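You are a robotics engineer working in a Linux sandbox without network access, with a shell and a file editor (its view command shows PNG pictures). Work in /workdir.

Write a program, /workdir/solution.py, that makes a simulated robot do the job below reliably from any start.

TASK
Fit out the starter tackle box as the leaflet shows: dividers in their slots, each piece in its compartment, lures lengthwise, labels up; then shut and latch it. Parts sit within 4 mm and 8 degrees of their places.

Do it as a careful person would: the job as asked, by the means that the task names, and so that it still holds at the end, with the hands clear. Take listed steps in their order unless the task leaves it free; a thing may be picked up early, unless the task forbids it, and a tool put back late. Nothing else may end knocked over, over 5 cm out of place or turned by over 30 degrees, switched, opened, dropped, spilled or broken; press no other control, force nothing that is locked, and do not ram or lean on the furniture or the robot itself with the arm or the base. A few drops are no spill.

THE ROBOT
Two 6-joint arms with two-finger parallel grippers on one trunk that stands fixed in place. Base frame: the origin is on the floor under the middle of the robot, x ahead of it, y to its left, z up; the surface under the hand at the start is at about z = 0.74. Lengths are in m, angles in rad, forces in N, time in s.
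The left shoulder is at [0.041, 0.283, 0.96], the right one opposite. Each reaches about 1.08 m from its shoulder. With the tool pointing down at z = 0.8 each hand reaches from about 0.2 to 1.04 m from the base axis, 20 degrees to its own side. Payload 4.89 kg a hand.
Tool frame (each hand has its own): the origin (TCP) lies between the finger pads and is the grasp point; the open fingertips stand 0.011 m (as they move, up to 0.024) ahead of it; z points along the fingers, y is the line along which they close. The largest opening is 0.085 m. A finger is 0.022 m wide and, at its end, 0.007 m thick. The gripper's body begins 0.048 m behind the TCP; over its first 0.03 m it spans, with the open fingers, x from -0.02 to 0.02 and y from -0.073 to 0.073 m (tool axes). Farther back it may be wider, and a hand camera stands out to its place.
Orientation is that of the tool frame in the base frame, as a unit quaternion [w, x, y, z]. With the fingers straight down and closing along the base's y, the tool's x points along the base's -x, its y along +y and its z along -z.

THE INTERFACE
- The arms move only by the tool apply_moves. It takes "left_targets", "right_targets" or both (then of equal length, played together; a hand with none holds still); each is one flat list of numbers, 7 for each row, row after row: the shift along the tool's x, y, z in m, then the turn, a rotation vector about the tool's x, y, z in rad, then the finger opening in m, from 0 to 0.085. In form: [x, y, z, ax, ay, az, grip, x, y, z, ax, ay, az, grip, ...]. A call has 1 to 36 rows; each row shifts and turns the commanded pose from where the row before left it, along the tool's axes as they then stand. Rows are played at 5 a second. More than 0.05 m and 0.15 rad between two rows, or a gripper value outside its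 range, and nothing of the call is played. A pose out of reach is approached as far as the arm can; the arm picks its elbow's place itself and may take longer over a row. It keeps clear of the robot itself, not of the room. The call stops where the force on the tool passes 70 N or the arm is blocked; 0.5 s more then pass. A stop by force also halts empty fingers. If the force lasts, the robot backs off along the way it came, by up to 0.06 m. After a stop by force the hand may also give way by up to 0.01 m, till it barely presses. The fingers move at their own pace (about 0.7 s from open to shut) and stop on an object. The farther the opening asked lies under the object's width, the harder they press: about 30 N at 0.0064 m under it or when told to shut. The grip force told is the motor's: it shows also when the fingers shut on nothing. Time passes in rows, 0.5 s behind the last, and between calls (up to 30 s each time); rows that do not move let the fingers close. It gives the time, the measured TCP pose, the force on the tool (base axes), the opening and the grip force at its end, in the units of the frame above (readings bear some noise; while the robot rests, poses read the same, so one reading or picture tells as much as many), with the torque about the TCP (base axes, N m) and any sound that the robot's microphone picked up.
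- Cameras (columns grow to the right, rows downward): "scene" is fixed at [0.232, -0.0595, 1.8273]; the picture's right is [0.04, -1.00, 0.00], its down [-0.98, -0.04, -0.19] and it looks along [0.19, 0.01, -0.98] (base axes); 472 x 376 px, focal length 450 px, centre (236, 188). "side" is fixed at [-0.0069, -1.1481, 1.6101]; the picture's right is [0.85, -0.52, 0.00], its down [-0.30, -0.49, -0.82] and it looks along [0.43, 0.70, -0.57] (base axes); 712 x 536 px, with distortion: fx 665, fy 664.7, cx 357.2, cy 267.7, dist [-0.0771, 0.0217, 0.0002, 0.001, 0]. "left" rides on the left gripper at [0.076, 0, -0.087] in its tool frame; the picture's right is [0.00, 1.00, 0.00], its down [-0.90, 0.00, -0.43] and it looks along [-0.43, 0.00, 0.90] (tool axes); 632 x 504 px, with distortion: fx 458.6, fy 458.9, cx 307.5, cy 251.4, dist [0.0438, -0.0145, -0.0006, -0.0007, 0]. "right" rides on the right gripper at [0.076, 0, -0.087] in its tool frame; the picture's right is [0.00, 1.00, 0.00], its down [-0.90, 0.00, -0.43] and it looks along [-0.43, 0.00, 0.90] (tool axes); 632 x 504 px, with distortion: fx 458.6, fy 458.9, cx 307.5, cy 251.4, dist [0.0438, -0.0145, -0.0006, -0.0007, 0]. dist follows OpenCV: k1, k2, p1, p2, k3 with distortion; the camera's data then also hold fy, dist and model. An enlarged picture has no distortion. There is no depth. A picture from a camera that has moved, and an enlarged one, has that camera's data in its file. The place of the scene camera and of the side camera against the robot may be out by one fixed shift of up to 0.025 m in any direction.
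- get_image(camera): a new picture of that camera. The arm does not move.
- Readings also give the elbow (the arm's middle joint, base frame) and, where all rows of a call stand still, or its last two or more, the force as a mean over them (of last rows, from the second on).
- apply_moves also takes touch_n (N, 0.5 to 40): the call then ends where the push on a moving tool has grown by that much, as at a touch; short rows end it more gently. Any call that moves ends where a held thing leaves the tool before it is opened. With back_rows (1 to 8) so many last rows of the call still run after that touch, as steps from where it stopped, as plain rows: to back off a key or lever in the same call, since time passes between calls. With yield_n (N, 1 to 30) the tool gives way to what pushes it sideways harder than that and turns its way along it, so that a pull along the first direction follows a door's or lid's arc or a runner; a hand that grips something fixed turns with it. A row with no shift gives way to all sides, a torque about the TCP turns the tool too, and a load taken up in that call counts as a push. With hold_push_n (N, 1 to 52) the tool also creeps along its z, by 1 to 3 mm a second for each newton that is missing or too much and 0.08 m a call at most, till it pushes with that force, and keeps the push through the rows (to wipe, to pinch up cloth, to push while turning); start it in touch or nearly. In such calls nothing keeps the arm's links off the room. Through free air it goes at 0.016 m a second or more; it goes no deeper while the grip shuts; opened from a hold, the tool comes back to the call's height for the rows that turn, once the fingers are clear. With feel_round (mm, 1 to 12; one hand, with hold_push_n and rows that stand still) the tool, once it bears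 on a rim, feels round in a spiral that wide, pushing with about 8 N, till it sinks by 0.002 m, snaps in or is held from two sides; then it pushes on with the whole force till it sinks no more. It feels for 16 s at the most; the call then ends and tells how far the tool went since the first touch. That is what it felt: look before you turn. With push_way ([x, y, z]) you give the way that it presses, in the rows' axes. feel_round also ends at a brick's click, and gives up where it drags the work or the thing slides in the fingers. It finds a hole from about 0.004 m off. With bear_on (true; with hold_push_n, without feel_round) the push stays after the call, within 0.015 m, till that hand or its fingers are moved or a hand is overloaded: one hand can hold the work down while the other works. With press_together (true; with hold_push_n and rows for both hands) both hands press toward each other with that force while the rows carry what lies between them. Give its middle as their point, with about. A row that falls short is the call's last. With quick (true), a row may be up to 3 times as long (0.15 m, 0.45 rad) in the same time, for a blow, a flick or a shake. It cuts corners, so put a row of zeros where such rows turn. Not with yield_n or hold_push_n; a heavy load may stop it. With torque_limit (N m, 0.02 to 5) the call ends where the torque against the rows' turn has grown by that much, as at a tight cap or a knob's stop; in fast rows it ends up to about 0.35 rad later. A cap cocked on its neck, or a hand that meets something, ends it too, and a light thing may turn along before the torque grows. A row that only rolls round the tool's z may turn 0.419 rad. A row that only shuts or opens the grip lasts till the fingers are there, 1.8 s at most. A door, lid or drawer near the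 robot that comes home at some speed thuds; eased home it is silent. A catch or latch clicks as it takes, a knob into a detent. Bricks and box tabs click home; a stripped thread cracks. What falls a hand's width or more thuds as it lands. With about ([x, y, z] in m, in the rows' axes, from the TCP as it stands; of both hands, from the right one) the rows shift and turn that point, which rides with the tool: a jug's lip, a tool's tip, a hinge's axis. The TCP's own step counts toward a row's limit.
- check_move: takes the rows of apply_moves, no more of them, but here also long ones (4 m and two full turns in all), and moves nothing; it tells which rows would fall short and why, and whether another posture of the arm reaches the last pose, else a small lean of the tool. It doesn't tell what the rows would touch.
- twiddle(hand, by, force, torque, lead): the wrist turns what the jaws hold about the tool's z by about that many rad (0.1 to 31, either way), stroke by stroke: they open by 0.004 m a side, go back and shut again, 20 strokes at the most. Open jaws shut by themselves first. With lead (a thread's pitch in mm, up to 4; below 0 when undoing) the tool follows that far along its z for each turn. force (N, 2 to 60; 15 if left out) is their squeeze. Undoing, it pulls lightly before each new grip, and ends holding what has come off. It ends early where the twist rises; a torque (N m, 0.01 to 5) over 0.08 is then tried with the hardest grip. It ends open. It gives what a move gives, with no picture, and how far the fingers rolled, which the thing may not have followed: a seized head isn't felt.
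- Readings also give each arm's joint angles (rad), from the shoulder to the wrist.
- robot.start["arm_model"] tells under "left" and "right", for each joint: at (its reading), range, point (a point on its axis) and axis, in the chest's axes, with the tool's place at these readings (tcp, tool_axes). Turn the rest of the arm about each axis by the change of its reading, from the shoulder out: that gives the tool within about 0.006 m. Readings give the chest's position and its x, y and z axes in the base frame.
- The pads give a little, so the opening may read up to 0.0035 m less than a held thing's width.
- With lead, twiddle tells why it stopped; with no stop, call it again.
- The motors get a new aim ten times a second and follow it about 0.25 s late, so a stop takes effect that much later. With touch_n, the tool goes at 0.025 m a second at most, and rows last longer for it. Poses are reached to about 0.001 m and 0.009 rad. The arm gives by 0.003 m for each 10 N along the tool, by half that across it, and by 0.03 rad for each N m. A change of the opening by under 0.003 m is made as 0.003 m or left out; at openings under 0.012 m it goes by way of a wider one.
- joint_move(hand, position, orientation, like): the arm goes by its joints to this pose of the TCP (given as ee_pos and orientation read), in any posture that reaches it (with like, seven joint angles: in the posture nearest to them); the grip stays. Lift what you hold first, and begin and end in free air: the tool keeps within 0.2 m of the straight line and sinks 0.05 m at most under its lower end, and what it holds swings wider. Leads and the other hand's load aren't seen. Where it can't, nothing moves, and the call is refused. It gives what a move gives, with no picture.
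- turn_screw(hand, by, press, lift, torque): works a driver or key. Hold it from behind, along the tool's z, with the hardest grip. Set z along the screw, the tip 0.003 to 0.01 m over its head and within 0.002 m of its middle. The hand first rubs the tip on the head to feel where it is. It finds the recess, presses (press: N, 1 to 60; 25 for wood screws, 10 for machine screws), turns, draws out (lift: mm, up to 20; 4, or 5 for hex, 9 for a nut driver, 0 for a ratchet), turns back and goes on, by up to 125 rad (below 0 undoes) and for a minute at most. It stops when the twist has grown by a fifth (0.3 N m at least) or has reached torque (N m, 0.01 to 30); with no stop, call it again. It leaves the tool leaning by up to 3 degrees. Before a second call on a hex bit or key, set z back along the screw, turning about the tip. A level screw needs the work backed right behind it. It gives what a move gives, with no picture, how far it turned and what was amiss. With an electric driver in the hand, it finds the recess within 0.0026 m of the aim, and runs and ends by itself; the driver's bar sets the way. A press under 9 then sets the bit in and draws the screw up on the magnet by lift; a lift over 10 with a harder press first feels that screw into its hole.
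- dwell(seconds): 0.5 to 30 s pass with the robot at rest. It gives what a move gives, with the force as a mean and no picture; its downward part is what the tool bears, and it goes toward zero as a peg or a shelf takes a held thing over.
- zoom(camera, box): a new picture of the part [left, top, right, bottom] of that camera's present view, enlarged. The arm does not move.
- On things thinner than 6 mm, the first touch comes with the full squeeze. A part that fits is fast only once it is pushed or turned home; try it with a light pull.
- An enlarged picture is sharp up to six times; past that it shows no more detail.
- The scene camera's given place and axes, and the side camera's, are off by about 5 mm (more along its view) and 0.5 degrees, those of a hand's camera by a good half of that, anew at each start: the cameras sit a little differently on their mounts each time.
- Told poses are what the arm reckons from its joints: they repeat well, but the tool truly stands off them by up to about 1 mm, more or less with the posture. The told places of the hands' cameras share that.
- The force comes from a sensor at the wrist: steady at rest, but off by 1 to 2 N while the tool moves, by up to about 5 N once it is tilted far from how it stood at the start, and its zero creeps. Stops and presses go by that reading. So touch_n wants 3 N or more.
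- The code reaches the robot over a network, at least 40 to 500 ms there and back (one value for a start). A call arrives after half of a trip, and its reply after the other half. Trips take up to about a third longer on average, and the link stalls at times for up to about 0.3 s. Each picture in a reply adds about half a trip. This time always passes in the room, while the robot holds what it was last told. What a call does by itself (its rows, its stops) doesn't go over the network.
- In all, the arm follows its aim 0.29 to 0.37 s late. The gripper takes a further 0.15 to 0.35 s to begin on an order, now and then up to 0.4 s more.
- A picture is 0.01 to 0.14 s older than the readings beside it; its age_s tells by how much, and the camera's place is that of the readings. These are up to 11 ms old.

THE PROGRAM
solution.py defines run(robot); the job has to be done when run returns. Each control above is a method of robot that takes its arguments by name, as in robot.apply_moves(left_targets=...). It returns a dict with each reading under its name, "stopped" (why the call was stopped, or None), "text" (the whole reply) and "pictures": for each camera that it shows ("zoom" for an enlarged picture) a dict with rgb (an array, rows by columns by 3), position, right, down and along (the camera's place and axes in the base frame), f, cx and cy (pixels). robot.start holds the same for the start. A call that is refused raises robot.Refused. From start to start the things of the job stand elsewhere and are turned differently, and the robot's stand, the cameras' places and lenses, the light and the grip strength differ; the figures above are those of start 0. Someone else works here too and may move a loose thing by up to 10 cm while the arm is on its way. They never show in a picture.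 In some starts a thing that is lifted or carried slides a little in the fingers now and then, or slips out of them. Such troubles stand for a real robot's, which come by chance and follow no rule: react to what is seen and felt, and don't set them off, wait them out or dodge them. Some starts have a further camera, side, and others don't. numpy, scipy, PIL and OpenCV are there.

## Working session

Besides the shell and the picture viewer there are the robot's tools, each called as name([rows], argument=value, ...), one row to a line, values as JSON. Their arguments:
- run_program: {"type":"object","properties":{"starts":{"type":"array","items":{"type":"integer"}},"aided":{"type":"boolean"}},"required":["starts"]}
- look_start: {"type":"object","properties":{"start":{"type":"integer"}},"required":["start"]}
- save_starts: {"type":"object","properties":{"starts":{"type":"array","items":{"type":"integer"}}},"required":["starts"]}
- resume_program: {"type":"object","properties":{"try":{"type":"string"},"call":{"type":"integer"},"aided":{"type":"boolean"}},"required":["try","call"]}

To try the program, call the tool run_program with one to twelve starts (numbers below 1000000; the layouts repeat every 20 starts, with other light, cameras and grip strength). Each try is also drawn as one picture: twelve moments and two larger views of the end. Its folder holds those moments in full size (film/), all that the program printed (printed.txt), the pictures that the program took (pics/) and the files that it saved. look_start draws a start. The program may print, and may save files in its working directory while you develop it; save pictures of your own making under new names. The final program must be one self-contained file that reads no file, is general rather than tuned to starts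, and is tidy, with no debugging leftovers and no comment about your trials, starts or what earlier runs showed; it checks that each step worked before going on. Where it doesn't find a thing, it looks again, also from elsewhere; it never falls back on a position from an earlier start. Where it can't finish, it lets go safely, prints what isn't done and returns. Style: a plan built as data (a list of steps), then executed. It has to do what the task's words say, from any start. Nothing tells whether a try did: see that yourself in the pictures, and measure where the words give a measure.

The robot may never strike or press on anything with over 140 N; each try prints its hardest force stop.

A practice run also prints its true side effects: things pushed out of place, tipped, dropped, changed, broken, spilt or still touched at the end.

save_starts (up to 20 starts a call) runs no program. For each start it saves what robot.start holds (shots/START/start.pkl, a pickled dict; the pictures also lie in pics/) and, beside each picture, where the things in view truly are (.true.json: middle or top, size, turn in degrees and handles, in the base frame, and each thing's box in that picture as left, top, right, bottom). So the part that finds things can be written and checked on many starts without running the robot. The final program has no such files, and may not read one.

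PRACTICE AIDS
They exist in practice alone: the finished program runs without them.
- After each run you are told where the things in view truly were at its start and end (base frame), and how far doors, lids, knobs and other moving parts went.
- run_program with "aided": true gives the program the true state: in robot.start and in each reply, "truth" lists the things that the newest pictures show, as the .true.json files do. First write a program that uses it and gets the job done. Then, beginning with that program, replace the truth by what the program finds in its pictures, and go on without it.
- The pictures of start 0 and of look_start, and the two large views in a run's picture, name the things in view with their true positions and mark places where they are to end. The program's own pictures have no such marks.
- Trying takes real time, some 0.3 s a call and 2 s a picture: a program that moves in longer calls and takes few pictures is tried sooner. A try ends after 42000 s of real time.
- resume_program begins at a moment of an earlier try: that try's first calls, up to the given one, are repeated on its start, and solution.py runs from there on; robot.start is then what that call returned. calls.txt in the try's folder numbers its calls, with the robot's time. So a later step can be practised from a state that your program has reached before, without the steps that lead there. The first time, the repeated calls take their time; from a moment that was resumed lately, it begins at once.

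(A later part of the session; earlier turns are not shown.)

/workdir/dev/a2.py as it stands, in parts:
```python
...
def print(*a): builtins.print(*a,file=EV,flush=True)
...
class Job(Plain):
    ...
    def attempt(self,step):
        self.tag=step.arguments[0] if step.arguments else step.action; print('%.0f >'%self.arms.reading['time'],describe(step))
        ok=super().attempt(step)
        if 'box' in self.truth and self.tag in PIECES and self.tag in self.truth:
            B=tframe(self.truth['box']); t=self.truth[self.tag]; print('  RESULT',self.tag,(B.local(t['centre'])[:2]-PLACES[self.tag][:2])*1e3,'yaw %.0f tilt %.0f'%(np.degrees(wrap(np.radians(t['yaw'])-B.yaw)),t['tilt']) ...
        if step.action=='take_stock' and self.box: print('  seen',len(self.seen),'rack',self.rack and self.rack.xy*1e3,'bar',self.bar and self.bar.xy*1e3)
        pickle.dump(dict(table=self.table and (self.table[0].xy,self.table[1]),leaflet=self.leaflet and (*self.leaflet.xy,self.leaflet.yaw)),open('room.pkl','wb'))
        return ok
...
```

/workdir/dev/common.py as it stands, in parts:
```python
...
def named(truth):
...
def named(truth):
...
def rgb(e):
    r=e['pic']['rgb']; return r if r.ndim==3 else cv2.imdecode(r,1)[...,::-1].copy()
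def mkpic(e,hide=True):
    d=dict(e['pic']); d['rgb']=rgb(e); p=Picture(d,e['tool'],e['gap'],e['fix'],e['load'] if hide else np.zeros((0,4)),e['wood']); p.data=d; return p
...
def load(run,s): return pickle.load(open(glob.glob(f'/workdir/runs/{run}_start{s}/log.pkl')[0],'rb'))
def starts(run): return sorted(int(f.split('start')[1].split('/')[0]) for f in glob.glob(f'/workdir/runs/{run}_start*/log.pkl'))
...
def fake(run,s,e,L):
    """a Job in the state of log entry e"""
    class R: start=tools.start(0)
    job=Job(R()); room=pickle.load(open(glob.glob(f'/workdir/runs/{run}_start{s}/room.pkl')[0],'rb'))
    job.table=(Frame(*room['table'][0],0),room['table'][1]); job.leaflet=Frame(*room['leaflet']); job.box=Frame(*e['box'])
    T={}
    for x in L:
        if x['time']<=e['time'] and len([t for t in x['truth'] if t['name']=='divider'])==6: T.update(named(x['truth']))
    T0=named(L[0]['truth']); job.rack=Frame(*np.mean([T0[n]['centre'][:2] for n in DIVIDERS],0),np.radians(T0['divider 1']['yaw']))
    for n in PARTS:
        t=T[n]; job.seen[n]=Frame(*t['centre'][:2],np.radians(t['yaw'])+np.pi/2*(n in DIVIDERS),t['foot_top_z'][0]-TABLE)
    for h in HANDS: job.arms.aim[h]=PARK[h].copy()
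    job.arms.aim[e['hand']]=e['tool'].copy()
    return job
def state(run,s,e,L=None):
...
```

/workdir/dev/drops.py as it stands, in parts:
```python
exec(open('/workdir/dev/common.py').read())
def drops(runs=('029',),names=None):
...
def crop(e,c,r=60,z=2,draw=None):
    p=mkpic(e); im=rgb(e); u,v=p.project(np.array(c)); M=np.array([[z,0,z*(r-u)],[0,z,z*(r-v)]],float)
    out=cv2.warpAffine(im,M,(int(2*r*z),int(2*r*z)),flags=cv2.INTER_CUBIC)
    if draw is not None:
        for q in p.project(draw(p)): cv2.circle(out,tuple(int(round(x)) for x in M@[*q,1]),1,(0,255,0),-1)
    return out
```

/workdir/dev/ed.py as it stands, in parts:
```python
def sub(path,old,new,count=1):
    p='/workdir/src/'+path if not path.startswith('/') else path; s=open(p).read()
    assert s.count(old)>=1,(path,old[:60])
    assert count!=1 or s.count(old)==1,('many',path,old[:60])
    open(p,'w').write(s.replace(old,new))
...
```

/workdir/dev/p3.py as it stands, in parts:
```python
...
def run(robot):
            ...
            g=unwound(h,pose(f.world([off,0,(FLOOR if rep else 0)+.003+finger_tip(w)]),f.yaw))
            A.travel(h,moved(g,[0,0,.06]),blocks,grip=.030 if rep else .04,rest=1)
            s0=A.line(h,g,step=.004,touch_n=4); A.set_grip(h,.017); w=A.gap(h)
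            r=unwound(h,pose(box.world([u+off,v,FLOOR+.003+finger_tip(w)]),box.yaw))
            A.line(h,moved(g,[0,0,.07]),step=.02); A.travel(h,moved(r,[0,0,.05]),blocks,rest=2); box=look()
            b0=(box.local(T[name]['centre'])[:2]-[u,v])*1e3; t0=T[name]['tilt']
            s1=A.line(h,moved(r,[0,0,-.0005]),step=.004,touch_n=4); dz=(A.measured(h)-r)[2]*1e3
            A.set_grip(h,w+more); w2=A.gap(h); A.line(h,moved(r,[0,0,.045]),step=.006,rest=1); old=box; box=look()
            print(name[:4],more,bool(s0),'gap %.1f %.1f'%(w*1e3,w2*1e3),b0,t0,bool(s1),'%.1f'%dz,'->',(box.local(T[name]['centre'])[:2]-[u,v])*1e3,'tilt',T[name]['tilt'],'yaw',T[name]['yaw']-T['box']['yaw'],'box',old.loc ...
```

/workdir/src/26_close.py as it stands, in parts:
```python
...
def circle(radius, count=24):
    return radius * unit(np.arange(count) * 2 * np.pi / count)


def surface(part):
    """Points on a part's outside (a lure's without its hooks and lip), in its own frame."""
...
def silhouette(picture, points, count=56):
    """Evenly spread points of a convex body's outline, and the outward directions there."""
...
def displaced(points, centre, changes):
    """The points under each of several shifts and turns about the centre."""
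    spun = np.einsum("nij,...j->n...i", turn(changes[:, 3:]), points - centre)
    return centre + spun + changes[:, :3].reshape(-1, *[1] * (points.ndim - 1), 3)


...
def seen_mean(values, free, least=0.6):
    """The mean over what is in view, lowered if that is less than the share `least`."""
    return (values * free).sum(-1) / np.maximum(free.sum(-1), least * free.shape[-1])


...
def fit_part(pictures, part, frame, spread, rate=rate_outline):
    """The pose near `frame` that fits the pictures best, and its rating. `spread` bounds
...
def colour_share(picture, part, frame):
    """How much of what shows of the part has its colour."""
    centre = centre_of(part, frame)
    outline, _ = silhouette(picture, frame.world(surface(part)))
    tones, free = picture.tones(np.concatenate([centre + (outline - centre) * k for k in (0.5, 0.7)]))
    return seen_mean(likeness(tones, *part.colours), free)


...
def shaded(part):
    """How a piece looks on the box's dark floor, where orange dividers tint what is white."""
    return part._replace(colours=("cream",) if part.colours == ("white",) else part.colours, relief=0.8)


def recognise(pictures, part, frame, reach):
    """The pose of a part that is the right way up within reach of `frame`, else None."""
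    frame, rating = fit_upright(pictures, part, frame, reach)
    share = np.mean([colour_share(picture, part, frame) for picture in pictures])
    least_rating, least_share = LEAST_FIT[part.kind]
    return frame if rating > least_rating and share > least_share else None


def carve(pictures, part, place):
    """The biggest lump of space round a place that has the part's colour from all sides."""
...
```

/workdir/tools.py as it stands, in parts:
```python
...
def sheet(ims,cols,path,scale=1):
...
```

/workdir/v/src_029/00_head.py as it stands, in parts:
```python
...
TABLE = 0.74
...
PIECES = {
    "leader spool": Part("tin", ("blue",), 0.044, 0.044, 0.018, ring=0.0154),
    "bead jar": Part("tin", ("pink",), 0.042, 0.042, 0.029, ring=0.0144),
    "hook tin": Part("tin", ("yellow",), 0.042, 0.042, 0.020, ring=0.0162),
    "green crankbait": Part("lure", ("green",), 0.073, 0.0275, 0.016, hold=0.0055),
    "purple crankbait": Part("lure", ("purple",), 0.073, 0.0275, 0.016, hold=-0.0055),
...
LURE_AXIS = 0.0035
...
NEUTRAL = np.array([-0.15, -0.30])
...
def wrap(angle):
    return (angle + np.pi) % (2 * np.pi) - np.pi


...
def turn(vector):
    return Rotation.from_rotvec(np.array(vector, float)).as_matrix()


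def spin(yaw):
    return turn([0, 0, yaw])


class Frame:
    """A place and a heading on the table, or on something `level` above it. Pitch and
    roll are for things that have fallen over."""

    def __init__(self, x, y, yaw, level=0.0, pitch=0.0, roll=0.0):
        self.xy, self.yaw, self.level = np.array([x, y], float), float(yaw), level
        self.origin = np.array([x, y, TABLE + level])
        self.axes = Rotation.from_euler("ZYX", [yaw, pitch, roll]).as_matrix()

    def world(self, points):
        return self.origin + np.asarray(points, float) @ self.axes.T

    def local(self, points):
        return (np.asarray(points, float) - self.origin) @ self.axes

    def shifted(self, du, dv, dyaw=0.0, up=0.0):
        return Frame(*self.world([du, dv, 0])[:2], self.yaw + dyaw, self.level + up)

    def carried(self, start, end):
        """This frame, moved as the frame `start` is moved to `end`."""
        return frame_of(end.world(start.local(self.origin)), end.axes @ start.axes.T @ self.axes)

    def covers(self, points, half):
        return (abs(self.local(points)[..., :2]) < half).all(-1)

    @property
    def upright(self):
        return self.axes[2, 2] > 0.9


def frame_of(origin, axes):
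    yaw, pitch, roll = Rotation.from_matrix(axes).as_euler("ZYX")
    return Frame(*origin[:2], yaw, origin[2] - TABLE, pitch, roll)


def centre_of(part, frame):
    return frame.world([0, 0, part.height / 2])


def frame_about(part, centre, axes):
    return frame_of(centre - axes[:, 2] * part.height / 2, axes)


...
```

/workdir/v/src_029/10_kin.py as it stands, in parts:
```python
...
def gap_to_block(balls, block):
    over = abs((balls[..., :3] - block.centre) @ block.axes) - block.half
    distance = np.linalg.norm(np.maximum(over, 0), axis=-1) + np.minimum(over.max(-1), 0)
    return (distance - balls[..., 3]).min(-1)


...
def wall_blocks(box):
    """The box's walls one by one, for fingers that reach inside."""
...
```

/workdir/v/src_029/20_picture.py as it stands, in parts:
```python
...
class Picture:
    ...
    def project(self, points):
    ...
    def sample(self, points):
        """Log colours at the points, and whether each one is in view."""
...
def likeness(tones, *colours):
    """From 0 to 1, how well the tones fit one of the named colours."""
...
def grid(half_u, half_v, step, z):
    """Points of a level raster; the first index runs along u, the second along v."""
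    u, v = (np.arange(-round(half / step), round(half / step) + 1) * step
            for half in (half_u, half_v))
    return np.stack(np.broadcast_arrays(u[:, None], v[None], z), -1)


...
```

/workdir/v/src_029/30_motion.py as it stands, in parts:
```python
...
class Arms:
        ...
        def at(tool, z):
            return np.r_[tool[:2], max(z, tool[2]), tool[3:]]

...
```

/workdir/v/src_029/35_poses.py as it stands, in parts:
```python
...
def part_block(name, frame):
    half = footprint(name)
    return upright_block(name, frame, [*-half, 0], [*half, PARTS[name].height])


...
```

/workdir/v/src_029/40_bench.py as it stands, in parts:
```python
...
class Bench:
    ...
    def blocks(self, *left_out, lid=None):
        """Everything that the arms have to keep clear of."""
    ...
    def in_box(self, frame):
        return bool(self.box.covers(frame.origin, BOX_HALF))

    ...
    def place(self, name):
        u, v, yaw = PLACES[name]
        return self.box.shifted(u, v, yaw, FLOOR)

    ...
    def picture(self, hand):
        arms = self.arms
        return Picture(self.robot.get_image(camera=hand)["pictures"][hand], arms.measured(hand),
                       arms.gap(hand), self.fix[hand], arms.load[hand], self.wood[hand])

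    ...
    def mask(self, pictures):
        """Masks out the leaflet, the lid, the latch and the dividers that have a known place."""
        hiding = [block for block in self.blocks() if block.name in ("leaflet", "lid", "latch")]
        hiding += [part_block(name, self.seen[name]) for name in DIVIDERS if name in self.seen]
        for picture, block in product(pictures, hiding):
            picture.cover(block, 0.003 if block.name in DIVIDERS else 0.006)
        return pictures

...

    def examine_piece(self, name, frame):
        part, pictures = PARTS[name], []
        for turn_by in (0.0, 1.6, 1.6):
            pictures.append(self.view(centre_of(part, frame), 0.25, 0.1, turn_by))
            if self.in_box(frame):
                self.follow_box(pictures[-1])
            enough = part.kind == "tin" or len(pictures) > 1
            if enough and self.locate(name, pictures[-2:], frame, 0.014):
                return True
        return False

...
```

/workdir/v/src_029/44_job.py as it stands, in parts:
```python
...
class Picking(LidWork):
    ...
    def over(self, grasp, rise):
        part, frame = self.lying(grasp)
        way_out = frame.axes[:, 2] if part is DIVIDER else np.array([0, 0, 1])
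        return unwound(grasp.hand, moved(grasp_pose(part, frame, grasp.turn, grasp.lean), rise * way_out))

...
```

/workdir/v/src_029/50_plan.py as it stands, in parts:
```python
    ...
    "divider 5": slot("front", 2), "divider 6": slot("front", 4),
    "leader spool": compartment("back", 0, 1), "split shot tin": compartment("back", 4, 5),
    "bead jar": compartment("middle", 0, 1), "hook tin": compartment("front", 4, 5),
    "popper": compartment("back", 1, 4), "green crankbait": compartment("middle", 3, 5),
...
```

View /workdir/v/a.png

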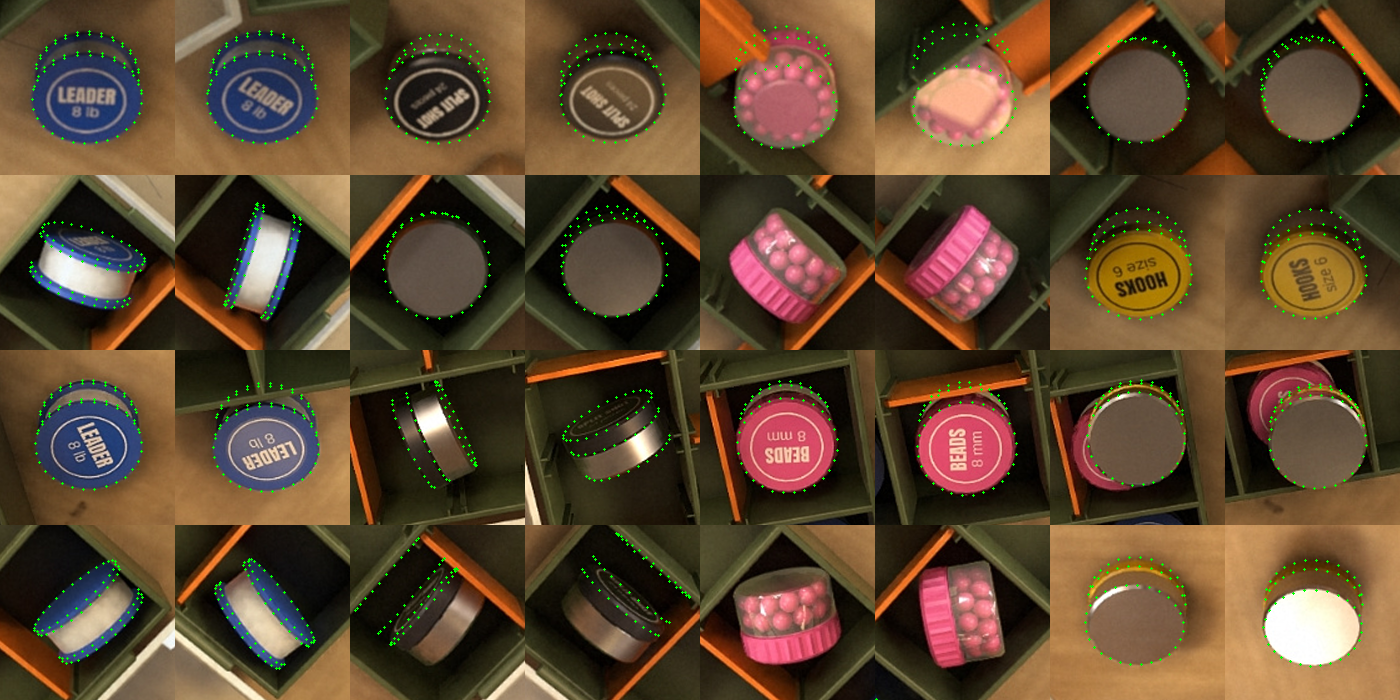

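```bash
cd /workdir; cat dev/ed.py; cat > v/e.py <<'E'
exec(open('dev/ed.py').read())
sub('00_head','''    """A place and a heading on the table, or on something `level` above it. Pitch and
    roll are for things that have fallen over."""

    def __init__(self, x, y, yaw, level=0.0, pitch=0.0, roll=0.0):''','''    """A place and a heading on the table, or on something `level` above it. Things that
    have fallen over have `axes` of their own."""

    def __init__(self, x, y, yaw, level=0.0, axes=None):''')
sub('00_head','''Rotation.from_euler("ZYX", [yaw, pitch, roll]).as_matrix()''','''spin(yaw) if axes is None else axes''')
sub('00_head','''    yaw, pitch, roll = Rotation.from_matrix(axes).as_euler("ZYX")
    return Frame(*origin[:2], yaw, origin[2] - TABLE, pitch, roll)''','''    return Frame(*origin[:2], np.arctan2(axes[1, 0], axes[0, 0]), origin[2] - TABLE, axes)''')
E
python v/e.py; cat > v/tin.py <<'E'
SEAMS={'leader spool':((.022,0,'blue'),(.022,.0025,'white'),(.022,.0155,'blue'),(.022,.018,'blue')),'bead jar':((.020,0,'pink'),(.021,.020,'pink'),(.021,.029,'pink')),
 'hook tin':((.020,0,'cream'),(.021,.013,'yellow'),(.021,.020,'yellow')),'split shot tin':((.020,0,'cream'),(.021,.013,'dark'),(.021,.020,'dark'))}
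RAD=np.c_[circle(1, 28), np.zeros(28)]; UP=np.array([0,0,1.])
def edges_of(picture, part, frame):
    """Points on the edges that a tin or ball shows to a picture, and the directions across them."""
    if part.kind == "ball":
        return silhouette(picture, frame.world(surface(part)))
    radial = np.tile(RAD, (len(part.rims), 1))
    radii, heights = np.repeat([r[:2] for r in part.rims], 28, axis=0).T
    points = radial * radii[:, None] + heights[:, None] * UP
    sight = frame.local(picture.position) - points
    shown = ((sight * radial).sum(1) > 0) | (heights == (part.height if sight[0, 2] > 0 else 0))
    across = np.cross(np.cross(UP, radial), sight)[shown] @ frame.axes.T
    return frame.world(points[shown]), across / np.linalg.norm(across, axis=1, keepdims=True)

def skin_of(picture, part, frame):
    """[(colours, points, weights)]"""
    if part.kind == "ball":
        c=centre_of(part,frame); o,_=silhouette(picture, frame.world(surface(part)),20)
        return [(part.colours,np.r_[c+(o-c)*.4,c+(o-c)*.8],np.full(40,1/40))]
    R=part.rims; out=[]
    patches=[(R[0][2],RAD*.0175,-UP,.0105),(R[-1][2],RAD*.0185+UP*part.height,UP,.0105)]
    patches+=[(a[2],RAD*a[0]+UP*(a[1]+b[1])/2,RAD,b[1]-a[1]) for a,b in zip(R,R[1:])]
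    for colour,points,normal,size in patches:
        sight=frame.local(picture.position)-points
        w=np.maximum((sight*normal).sum(1)/np.linalg.norm(sight,axis=1),0)*size
        if w.any(): out.append(((colour,),frame.world(points[w>0]),w[w>0]))
    tot=sum(w.sum() for _,_,w in out)
    return [(c,p,w/tot) for c,p,w in out]
KC=.4
def rate_edges(picture, part, frame, changes, reach):
    points, across = edges_of(picture, part, frame); centre=centre_of(part, frame)
    along = np.cross(across, points - picture.position)
    along /= np.linalg.norm(along, axis=1, keepdims=True)
    probes = points + reach * np.array([across, -across, along, -along])
    colours, free = picture.sample(displaced(probes, centre, changes))
    steps = np.linalg.norm(colours[:, ::2] - colours[:, 1::2], axis=-1)
    r=seen_mean((steps[:, 0] - steps[:, 1]) / (steps.sum(1) + 0.3), free.all(1), 0.75)
    for c,p,w in skin_of(picture,part,frame):
        tones,free=picture.tones(displaced(p,centre,changes)); r=r+KC*(likeness(tones,*c)*free)@w
    return r

def edge_field(picture,part):
    slopes = cv2.Sobel(picture.logs, -1, 1, 0) + 1j * cv2.Sobel(picture.logs, -1, 0, 1)
    field = (slopes ** 2).sum(-1) / ((abs(slopes) ** 2).sum(-1) + 0.5) * cv2.erode(picture.free, None, iterations=2)
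    F={k:cv2.pyrDown(cv2.GaussianBlur(x.astype(np.float32), (0, 0), 1.5)) for k,x in (('re',field.real),('im', field.imag))}
    col=picture.logs-picture.table; a,b=np.moveaxis(-np.diff(col,axis=-1)-NEUTRAL,-1,0); tones=np.degrees(np.arctan2(b, a)), np.hypot(a, b),col.mean(-1)
    for c in ([(r[2],) for r in part.rims] if part.rims else [part.colours]): F[c]=cv2.pyrDown(likeness(tones,*c)*picture.free)
    return F

def edge_votes(picture, field, part, frame, centres):
    points, across = edges_of(picture, part, frame); mid=picture.project(centre_of(part, frame))
    way = (picture.project(points + 1e-4 * across) - picture.project(points)) @ [1, 1j]; way=(way / abs(way)) ** 2 / len(way)
    votes=0
    for key,p,w in [('re',points,way.real),('im',points,way.imag)]+[(c,p,w*KC*.7) for c,p,w in skin_of(picture,part,frame)]:
        cells = np.clip(np.round((picture.project(p) - mid) / 2).astype(int) + 32, 0, 64)
        kernel = np.zeros((65, 65)); np.add.at(kernel, tuple(cells.T[::-1]), w)
        votes=votes+cv2.filter2D(field[key], -1, kernel,borderType=cv2.BORDER_CONSTANT)
    return cv2.remap(votes, centres, None, cv2.INTER_LINEAR)

def attitudes(part):
    if part.kind == "ball":
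        return [np.eye(3)]
    return [spin(yaw) @ turn([0, tilt, 0]) for tilt in np.arange(7) * np.pi / 6
            for yaw in np.linspace(0, 2 * np.pi, max(1, round(16 * np.sin(tilt))), endpoint=False)]

def depth_in(points,solids):
    balls=np.concatenate([points,0*points[...,:1]],-1)
    return -np.min([gap_to_block(balls,b) for b in solids],axis=0)
def candidates(pictures, part, place, solids,count=12):
    centres = np.stack([place.world(grid(0.08, 0.08, 0.002, z - place.level)).reshape(-1,3) for z in np.arange(0.009, 0.06, 0.003)])
    views = [(picture, edge_field(picture,part), (picture.project(centres) / 2).astype(np.float32)) for picture in pictures]
    room=-depth_in(centres[...,None,:],solids)
    out=[]
    for axes in attitudes(part):
        middle = frame_about(part, place.world([0, 0, 0.025 - place.level]), axes)
        votes = np.mean([edge_votes(picture, field, part, middle, pixels) for picture, field, pixels in views], axis=0)
        votes[(room<part.height/2-.003)|(centres[...,2]-TABLE < (surface(part)-[0,0,part.height/2]).dot(axes[2]).max()-.003)]=0
        for _ in range(3 if part.kind=='ball' else 1):
            c=centres.reshape(-1, 3)[votes.argmax()]
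            out.append((votes.max(), frame_about(part, c, axes))); votes[np.linalg.norm(centres-c,axis=-1)<.01]=0
    out.sort(key=lambda x:-x[0])
    return out[:count]
E
cat > v/a.py <<'E'
exec(open('dev/drops.py').read())
Part=namedtuple('Part',Part._fields+('rims',))
exec(open('v/tin.py').read())
ims=[]; rng=np.random.default_rng(1)
for run,s,n,E,t,L in drops(names=[n for n in PIECES if PIECES[n].kind!='lure']):
    part=Part(*PIECES[n],SEAMS.get(n)); job=state(run,s,E[0],L); job.seen.pop(n,None)
    P=job.mask([mkpic(e) for e in E]); c=np.array(t['centre']); t0=time.time()
    S=job.blocks('box','lid','leaflet','latch','shelf')+wall_blocks(job.box)+[part_block(k,f) for k,f in job.seen.items()]
    C=candidates(P,part,Frame(*c[:2]+rng.uniform(-.04,.04,2),0),S,6); t1=time.time()
    for p in P: p.hides=job.hidden
    F=[fit_part(P,part,f,[.005]*3+[.3]*3,rate_edges) for _,f in C]; k=int(np.argmax([r for _,r in F])); f,r=F[k]
    print(s,n,t['tilt'],'votes',np.array([v for v,_ in C])[[0,-1]],'err0 %.0f'%(np.linalg.norm(centre_of(part,C[0][1])-c)*1e3),'| k',k,np.array([r for _,r in F]),(centre_of(part,f)-c)*1e3,'tilt %.0f'%np.degrees(np.arccos(f.axes[2,2])),'%.1f %.1f'%(t1-t0,time.time()-t1),flush=True)
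    if part.rims: ims+=[crop(e,c,70,1.25,lambda p:edges_of(p,part,f)[0]) for e in E[:2]]
tools.sheet(ims,8,'v/a.png')
E
python v/a.py
```

```text
def sub(path,old,new,count=1):
    p='/workdir/src/'+path if not path.startswith('/') else path; s=open(p).read()
    assert s.count(old)>=1,(path,old[:60])
    assert count!=1 or s.count(old)==1,('many',path,old[:60])
    open(p,'w').write(s.replace(old,new))
def cut(path,start,end,new):
    p='/workdir/src/'+path if not path.startswith('/') else path; s=open(p).read()
    a=s.index(start); b=s.index(end,a+1) if end else len(s)
    open(p,'w').write(s[:a]+new+s[b:])
211 leader spool 0 votes [0.54 0.43] err0 4 | k 0 [0.86 0.86 0.86 0.77 0.86 0.73] [ 0.11 -0.37  0.8 ] tilt 180 7.9 10.4
211 split shot tin 0 votes [0.49 0.45] err0 2 | k 4 [0.63 0.54 0.62 0.57 0.72 0.51] [-0.1  -0.34 -0.02] tilt 3 7.2 8.4
211 bead jar 180 votes [0.23 0.18] err0 3 | k 0 [0.33 0.32 0.28 0.22 0.24 0.25] [ 0.67 -1.98  1.05] tilt 177 7.0 9.3
211 hook tin 180 votes [0.45 0.38] err0 4 | k 3 [0.69 0.71 0.64 0.76 0.7  0.74] [0.31 0.73 0.36] tilt 179 7.1 9.1
212 leader spool 90 votes [0.51 0.36] err0 3 | k 3 [0.81 0.82 0.82 0.82 0.38 0.45] [ 0.35  0.31 -1.01] tilt 90 8.2 11.2
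212 split shot tin 180 votes [0.65 0.57] err0 6 | k 1 [0.94 0.97 0.93 0.77 0.89 0.71] [ 0.38 -1.91  0.76] tilt 170 7.2 8.7
212 bead jar 90 votes [0.33 0.28] err0 4 | k 2 [0.54 0.6  0.61 0.55 0.45 0.43] [ 1.01  2.4  -0.43] tilt 90 7.1 9.3
212 hook tin 0 votes [0.61 0.46] err0 1 | k 0 [0.82 0.72 0.72 0.81 0.76 0.81] [-0.17  0.1   0.28] tilt 3 7.6 9.3
213 leader spool 0 votes [0.58 0.43] err0 1 | k 0 [0.89 0.89 0.85 0.8  0.81 0.81] [-1.13 -0.38  0.18] tilt 179 8.4 11.0
213 split shot tin 90 votes [0.37 0.34] err0 3 | k 0 [0.65 0.44 0.43 0.44 0.42 0.43] [-0.03 -0.81  0.31] tilt 89 7.4 8.9
213 bead jar 0 votes [0.68 0.57] err0 2 | k 3 [0.98 0.93 0.93 0.98 0.87 0.9 ] [-0.58 -1.18  0.16] tilt 177 7.0 8.9
213 hook tin 180 votes [0.75 0.62] err0 3 | k 1 [0.85 0.9  0.88 0.9  0.87 0.85] [-1.35 -1.19 -1.13] tilt 178 7.1 8.9
214 leader spool 90 votes [0.64 0.4 ] err0 5 | k 0 [0.85 0.85 0.64 0.68 0.46 0.45] [-0.54 -0.74  0.34] tilt 90 8.3 11.7
214 split shot tin 90 votes [0.39 0.33] err0 5 | k 0 [0.73 0.57 0.44 0.71 0.43 0.42] [-0.3   0.14 -0.13] tilt 89 7.2 8.8
214 bead jar 90 votes [0.44 0.38] err0 2 | k 0 [0.73 0.63 0.44 0.45 0.47 0.44] [ 0.29 -0.65 -2.08] tilt 91 6.9 8.9
214 hook tin 180 votes [0.76 0.52] err0 2 | k 0 [0.88 0.75 0.84 0.83 0.85 0.85] [ 0.32 -1.15 -0.03] tilt 177 6.3 7.7Traceback (most recent call last):
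  File "/workdir/v/e.py", line 2, in <module>
    sub('00_head','''    """A place and a heading on the table, or on something `level` above it. Pitch and
    ~~~^^^^^^^^^^^^^^^^^^^^^^^^^^^^^^^^^^^^^^^^^^^^^^^^^^^^^^^^^^^^^^^^^^^^^^^^^^^^^^^^^^^^^^^^^^^^^^^^^^^^
        roll are for things that have fallen over."""
        ^^^^^^^^^^^^^^^^^^^^^^^^^^^^^^^^^^^^^^^^^^^^^
    ...<3 lines>...
    
    
        def __init__(self, x, y, yaw, level=0.0, axes=None):''')
        ^^^^^^^^^^^^^^^^^^^^^^^^^^^^^^^^^^^^^^^^^^^^^^^^^^^^^^^^
  File "<string>", line 2, in sub
FileNotFoundError: [Errno 2] No such file or directory: '/workdir/src/00_head'
<string>:76: UserWarning: Gimbal lock detected. Setting third angle to zero since it is not possible to uniquely determine all angles.
<string>:81: UserWarning: Gimbal lock detected. Setting third angle to zero since it is not possible to uniquely determine all angles.
```

```bash
cd /workdir; sed -i "s/sub('00_head'/sub('00_head.py'/" v/e.py; python v/e.py; cat > v/a.py <<'E'
exec(open('dev/common.py').read())
acc={}
for s in starts('024'):
    L=load('024',s)
    for e in L:
        n=e['part']
        if n in PIECES and PIECES[n].kind=='lure' and e['name'] in('aim_at','examine_piece'):
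            T=named(e['truth'])
            if n not in T or T[n]['tilt']>2 or len([t for t in e['truth'] if t['name']=='crankbait'])<2: continue
            t=T[n]; f=Frame(*t['centre'][:2],np.radians(t['yaw']),t['foot_top_z'][0]-TABLE); p=mkpic(e); inb=f.level>.002
            f=recognise([p],shaded(PIECES[n]) if inb else PIECES[n],f,.004)
            if f is None: continue
            P=f.world(grid(.052,.028,.00025,PIECES[n].height/2)).swapaxes(0,1)[::-1]
            acc.setdefault((inb,n),[]).append(cv2.remap(rgb(e),p.project(P).astype(np.float32),None,cv2.INTER_CUBIC))
ims=[]
for k in sorted(acc):
    m=np.median(acc[k],0); m=255*(m/255)**(.6 if k[0] else 1); m=m.astype(np.uint8); print(k,len(acc[k]))
    for x in range(8,417,40): m[-6:,x]=255
    for y in range(32,225,40): m[y,:6]=255
    ims.append(m)
tools.sheet(ims,3,'v/a.png')
E
python v/a.py
```

```text
(False, 'green crankbait') 23
(False, 'popper') 18
(False, 'purple crankbait') 24
(True, 'green crankbait') 48
(True, 'popper') 30
(True, 'purple crankbait') 38
```

View /workdir/v/a.png

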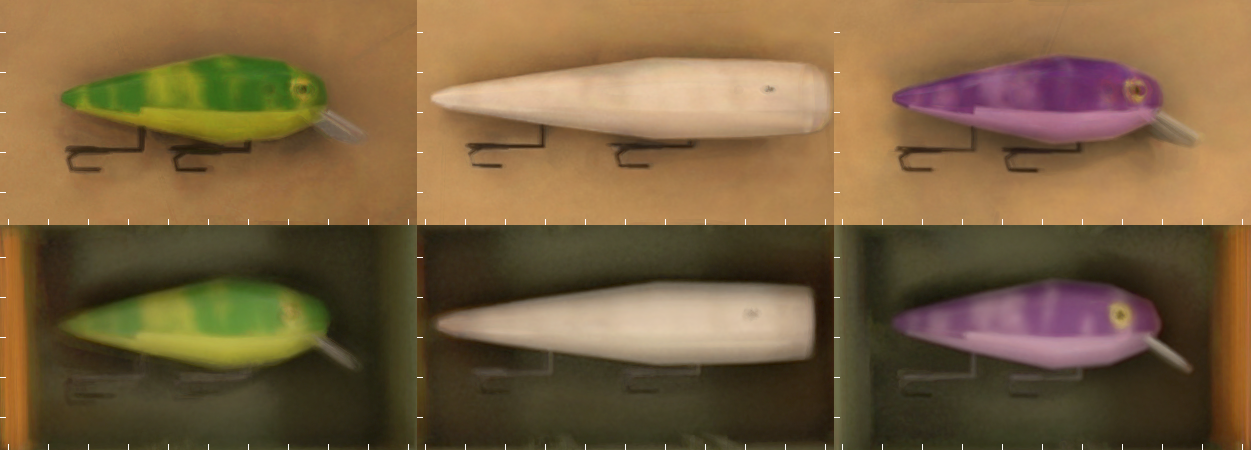

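```bash
cd /workdir; cat > v/lure.py <<'E'
def hook_evidence(picture, part, frame):
    out=[]
    for side in (1,-1):
        line = np.stack(np.broadcast_arrays(np.linspace(-0.032,-0.019,14)-(part.length-.073)/5, LURE_AXIS - side*np.arange(0.0085,0.0166,0.0004)[:,None], part.height/2),-1)
        colours, free = picture.sample(frame.world(line))
        m=colours.mean(1); ridge=np.maximum(((m[3:-3]-m[:-6])*(m[3:-3]-m[6:])).sum(1),0)**.5
        belly=picture.sample(frame.world([[x,LURE_AXIS-side*.006,part.height*.85] for x in np.linspace(-.008,.015,8)]))[0].mean()
        out.append([ridge.max()*free.all(),belly])
    return np.subtract(*out)
E
cat > v/a.py <<'E'
exec(open('dev/drops.py').read()); exec(open('v/lure.py').read())
acc={}
for s in starts('024'):
    L=load('024',s); last=None
    for e in L:
        n=e['part']
        if n in PIECES and PIECES[n].kind=='lure' and e['name'] in('aim_at','examine_piece'):
            T=named(e['truth'])
            if n not in T or T[n]['tilt']>2 or len([t for t in e['truth'] if t['name']=='crankbait'])<2: continue
            t=T[n]; f=Frame(*t['centre'][:2],np.radians(t['yaw']),t['foot_top_z'][0]-TABLE); p=mkpic(e); inb=f.level>.002
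            f=recognise([p],shaded(PIECES[n]) if inb else PIECES[n],f,.004)
            if f is None: continue
            acc.setdefault((inb,n),[]).append(hook_evidence(p,PIECES[n],f))
for k in sorted(acc): print(k,len(acc[k]),np.percentile(acc[k],[0,5,25,50,100],axis=0).T.ravel())
for run,s,n,E,t,L in drops(names=[n for n in PIECES if PIECES[n].kind=='lure']):
    job=state(run,s,E[0],L); job.seen.pop(n,None); P=job.mask([mkpic(e) for e in E]); c=np.array(t['centre']); t0=time.time()
    for p in P: p.hides=job.hidden
    place=Frame(*c[:2]+.03,0); part=shaded(PIECES[n]) if job.in_box(Frame(*c[:2],0)) else PIECES[n]
    lump=carve(P,part,place); x=np.linalg.eigh(np.cov(lump.T))[1][:,2]; F=[]
    for way in (x,-x):
        axes=spin(np.arctan2(way[1],way[0]))@turn([0,-np.arcsin(way[2]),0])
        f=frame_about(part,lump.mean(0)-axes@[.005,LURE_AXIS,0],axes)
        f,r=fit_part(P,part,f,[.01,.01,.01,.25,.25,.25]); F.append((r,f))
    r,f=max(F,key=lambda x:x[0]); w=f.axes[:,0]; body=f.world([0,LURE_AXIS,part.height/2]); axes=spin(f.yaw)@turn([0,-np.arcsin(w[2]),0]); f=frame_about(part,body-axes[:,1]*LURE_AXIS,axes)
    print(s,n,'tilt',t['tilt'],len(lump),np.array([r for r,_ in F]),'err',(f.local(c)-[0,0,part.height/2])*1e3,'yaw %.0f pitch %.0f'%(np.degrees(wrap(f.yaw-np.radians(t['yaw']))),np.degrees(np.arcsin(w[2]))),np.mean([hook_evidence(p,part,f) for p in P],0),'%.2f'%np.mean([colour_share(p,part,f) for p in P]),'%.1f'%(time.time()-t0))
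E
python v/a.py
```

```text
(False, 'green crankbait') 23 [ 0.26  0.35  0.75  1.12  2.08 -0.56 -0.41  0.05  0.33  0.96]
(False, 'popper') 18 [ 0.47  0.49  0.76  0.98  1.72 -0.49 -0.43 -0.24 -0.05  0.34]
(False, 'purple crankbait') 24 [ 0.6   0.64  0.86  0.99  2.11 -0.14 -0.04  0.12  0.33  0.86]
(True, 'green crankbait') 48 [-0.09 -0.04  0.19  0.39  1.79 -0.62 -0.17  0.25  0.55  1.3 ]
(True, 'popper') 30 [-0.05  0.02  0.28  0.5   1.17 -0.53 -0.38  0.03  0.13  0.69]
(True, 'purple crankbait') 38 [-0.08 -0.03  0.26  0.46  1.83 -0.06  0.33  0.5   0.6   1.07]
211 popper tilt 0 8917 [0.25 0.23] err [ 30.2  -57.08 -17.07] yaw 14 pitch 3 [ 0.   -0.07] 0.40 1.8
211 green crankbait tilt 29 464 [0.43 0.85] err [ 0.08  0.08 -2.34] yaw -0 pitch 3 [0.23 0.77] 0.81 1.7
211 purple crankbait tilt 133 556 [0.41 0.65] err [-0.16  4.82  1.62] yaw 0 pitch 5 [-0.21 -0.26] 0.83 1.7
212 green crankbait tilt 151 2158 [0.52 0.68] err [ 2.11  7.33 -3.38] yaw -6 pitch 12 [-0.41  0.58] 0.92 1.7
212 purple crankbait tilt 43 3123 [0.42 0.35] err [7.89 0.22 3.25] yaw -22 pitch 75 [0.2  0.51] 0.98 1.7
213 popper tilt 33 96209 [0.21 0.3 ] err [-29.73  28.47 -11.27] yaw -45 pitch -1 [-0.12  0.2 ] 0.88 1.7
213 green crankbait tilt 151 666 [0.7  0.47] err [-0.4   5.31 -2.81] yaw 0 pitch 3 [-0.42 -0.56] 0.80 1.7
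213 purple crankbait tilt 180 2059 [0.64 0.87] err [ 0.52  7.95 -2.28] yaw -1 pitch 2 [-0.03 -0.34] 0.93 1.7
214 popper tilt 26 38224 [0.08 0.09] err [-61.11  62.84 -50.26] yaw -9 pitch -16 [-0.09  0.16] 0.75 1.8
214 green crankbait tilt 180 900 [0.8  0.34] err [-1.26  6.47 -0.92] yaw 0 pitch 0 [-0.73 -0.91] 0.78 1.6
214 purple crankbait tilt 180 1558 [0.6  0.83] err [-0.13  8.39 -2.34] yaw -1 pitch 3 [-0.12 -0.03] 0.86 1.7
```

```bash
cd /workdir; grep -A16 "DROP green" runs/029_start212/events.txt | cut -c1-140; grep -A14 "DROP bobber" runs/029_start211/events.txt | cut -c1-140; grep -B3 -A8 "stow popper$" runs/029_start214/events.txt | cut -c1-140;  grep -A22 "stow divider 6$" runs/029_start214/events.txt | cut -c1-140; grep -A30 "DROP sinker" runs/029_start214/events.txt | cut -c1-140
```

```text
  1439 DROP green crankbait mode 0 box [-238.4  257.5    8. ] place [64.4  0. ] tilt 151 yaw -16 moved 184
stow green crankbait: dropped green crankbait
  1457 MISS green crankbait 2
  1461 MISS green crankbait 2
  1477 LOCERR green crankbait [ 6.2 -3.3] 2
  1477 pick left  lean 0 
stow green crankbait: the left hand did not get there: None
  1483 pick left  lean 0 
stow green crankbait: the left hand did not get there: None
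  1488 pick left  lean 0 
stow green crankbait: the left hand did not get there: None
  RESULT green crankbait [-304.6  255.9] yaw -16 tilt 151 boxerr [-0.3 -0.2]
1496 > stow purple crankbait
  1496 pick right  lean 0 
  1518 DROP purple crankbait mode 1 box [-82.5 -52.   45. ] place [-64.4 -61. ] tilt 43 yaw 6 moved 17
stow purple crankbait: dropped purple crankbait
  1542 LOCERR purple crankbait [ 1.1 -5.5] 2
  1253 DROP bobber mode 0 box [231.1  79.1  15. ] place [-18.3   0. ] tilt 59 yaw 77 moved 81
stow bobber: dropped bobber
  1259 MISS bobber 2
  1264 MISS bobber 2
  1299 MISS bobber 2
  1303 MISS bobber 2
  1316 MISS bobber 2
  1321 MISS bobber 2
  1332 MISS bobber 2
  1336 MISS bobber 2
stow bobber: the bobber is nowhere to be seen
  1359 MISS bobber 2
  1364 MISS bobber 2
  1374 MISS bobber 2
  1383 MISS bobber 2
  1677 MISS hook tin 2
stow hook tin: the hook tin is nowhere to be seen
  RESULT hook tin [-138.7  271.9] yaw -9 tilt 180 boxerr [ 1.1 -0.3]
1681 > stow popper
  1681 pick right  lean 0 
  1684 MISS popper 1
stow popper: the popper is no longer where it was
  1691 MISS popper 2
  1700 MISS popper 2
  1715 pick right  lean 0 
  1733 DROP popper mode 0 box [ 15.3 -62.6  24. ] place [ 0. 61.] tilt 26 yaw 30 moved 19
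stow popper: dropped popper
334 > stow divider 6
  334 pick left  lean 0 60
  382 BOX True 4.7 check_box
  401 touch 0.4 
402 > stow leader spool
  402 pick right  lean 0.15 
  431 heard: thud
  433 DROP leader spool mode 1 box [-87.  71.  26.] place [-82.6  61. ] tilt 90 yaw -9 moved 3
stow leader spool: dropped leader spool
  452 BOX True 2.2 examine_piece
  452 MISS leader spool 1
  456 MISS leader spool 2
  460 MISS leader spool 2
  471 MISS leader spool 1
  475 MISS leader spool 2
  484 MISS leader spool 2
  506 BOX True 2.3 examine_piece
  506 MISS leader spool 1
  511 MISS leader spool 2
  519 MISS leader spool 2
stow leader spool: the leader spool is nowhere to be seen
  536 MISS leader spool 1
  540 MISS leader spool 2
  2042 DROP sinker mode 0 box [  4.7 -45.2  17. ] place [ 18.3 -61. ] tilt 121 yaw -46 moved 29
stow sinker: dropped sinker
  2048 MISS sinker 2
  2056 MISS sinker 2
  2071 LOCERR sinker [-2.8  0.3] 2
  2081 LOCERR sinker [-2.6  0.1] 2
  2097 touch 0.3 [ 13.2 -17.5]
  2106 STOP stopped in row 4 (right hand): the held thing left the tool; the commanded pose is now the measured one
  2111 BOX False 0.0 examine_piece
  2115 BOX False 0.0 examine_piece
  2115 pick left  lean 0 
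stow sinker: the fingers missed the sinker
  2132 BOX False 0.0 examine_piece
  2140 BOX False 0.0 examine_piece
  2142 BOX False 0.0 examine_piece
  2146 BOX False 0.0 examine_piece
  2146 pick left  lean 0 
  2150 LOCERR sinker [ 0.8 -2.6] 1
stow sinker: the fingers missed the sinker
  2157 BOX False 0.0 examine_piece
  2161 BOX False 0.0 examine_piece
  2161 LOCERR sinker [ 1.5 -2.9] 2
  2163 BOX False 0.0 examine_piece
  2167 BOX False 0.0 examine_piece
  2167 LOCERR sinker [ 1.9 -2.3] 2
  2167 pick left  lean 0 
stow sinker: the fingers missed the sinker
  RESULT sinker [-11.4  10.4] yaw -46 tilt 121 boxerr [-5.7 13.3]
Not done: stow leader spool, stow split shot tin, stow bead jar, stow hook tin, stow popper, stow green crankbait, stow purple crankbait, st
```

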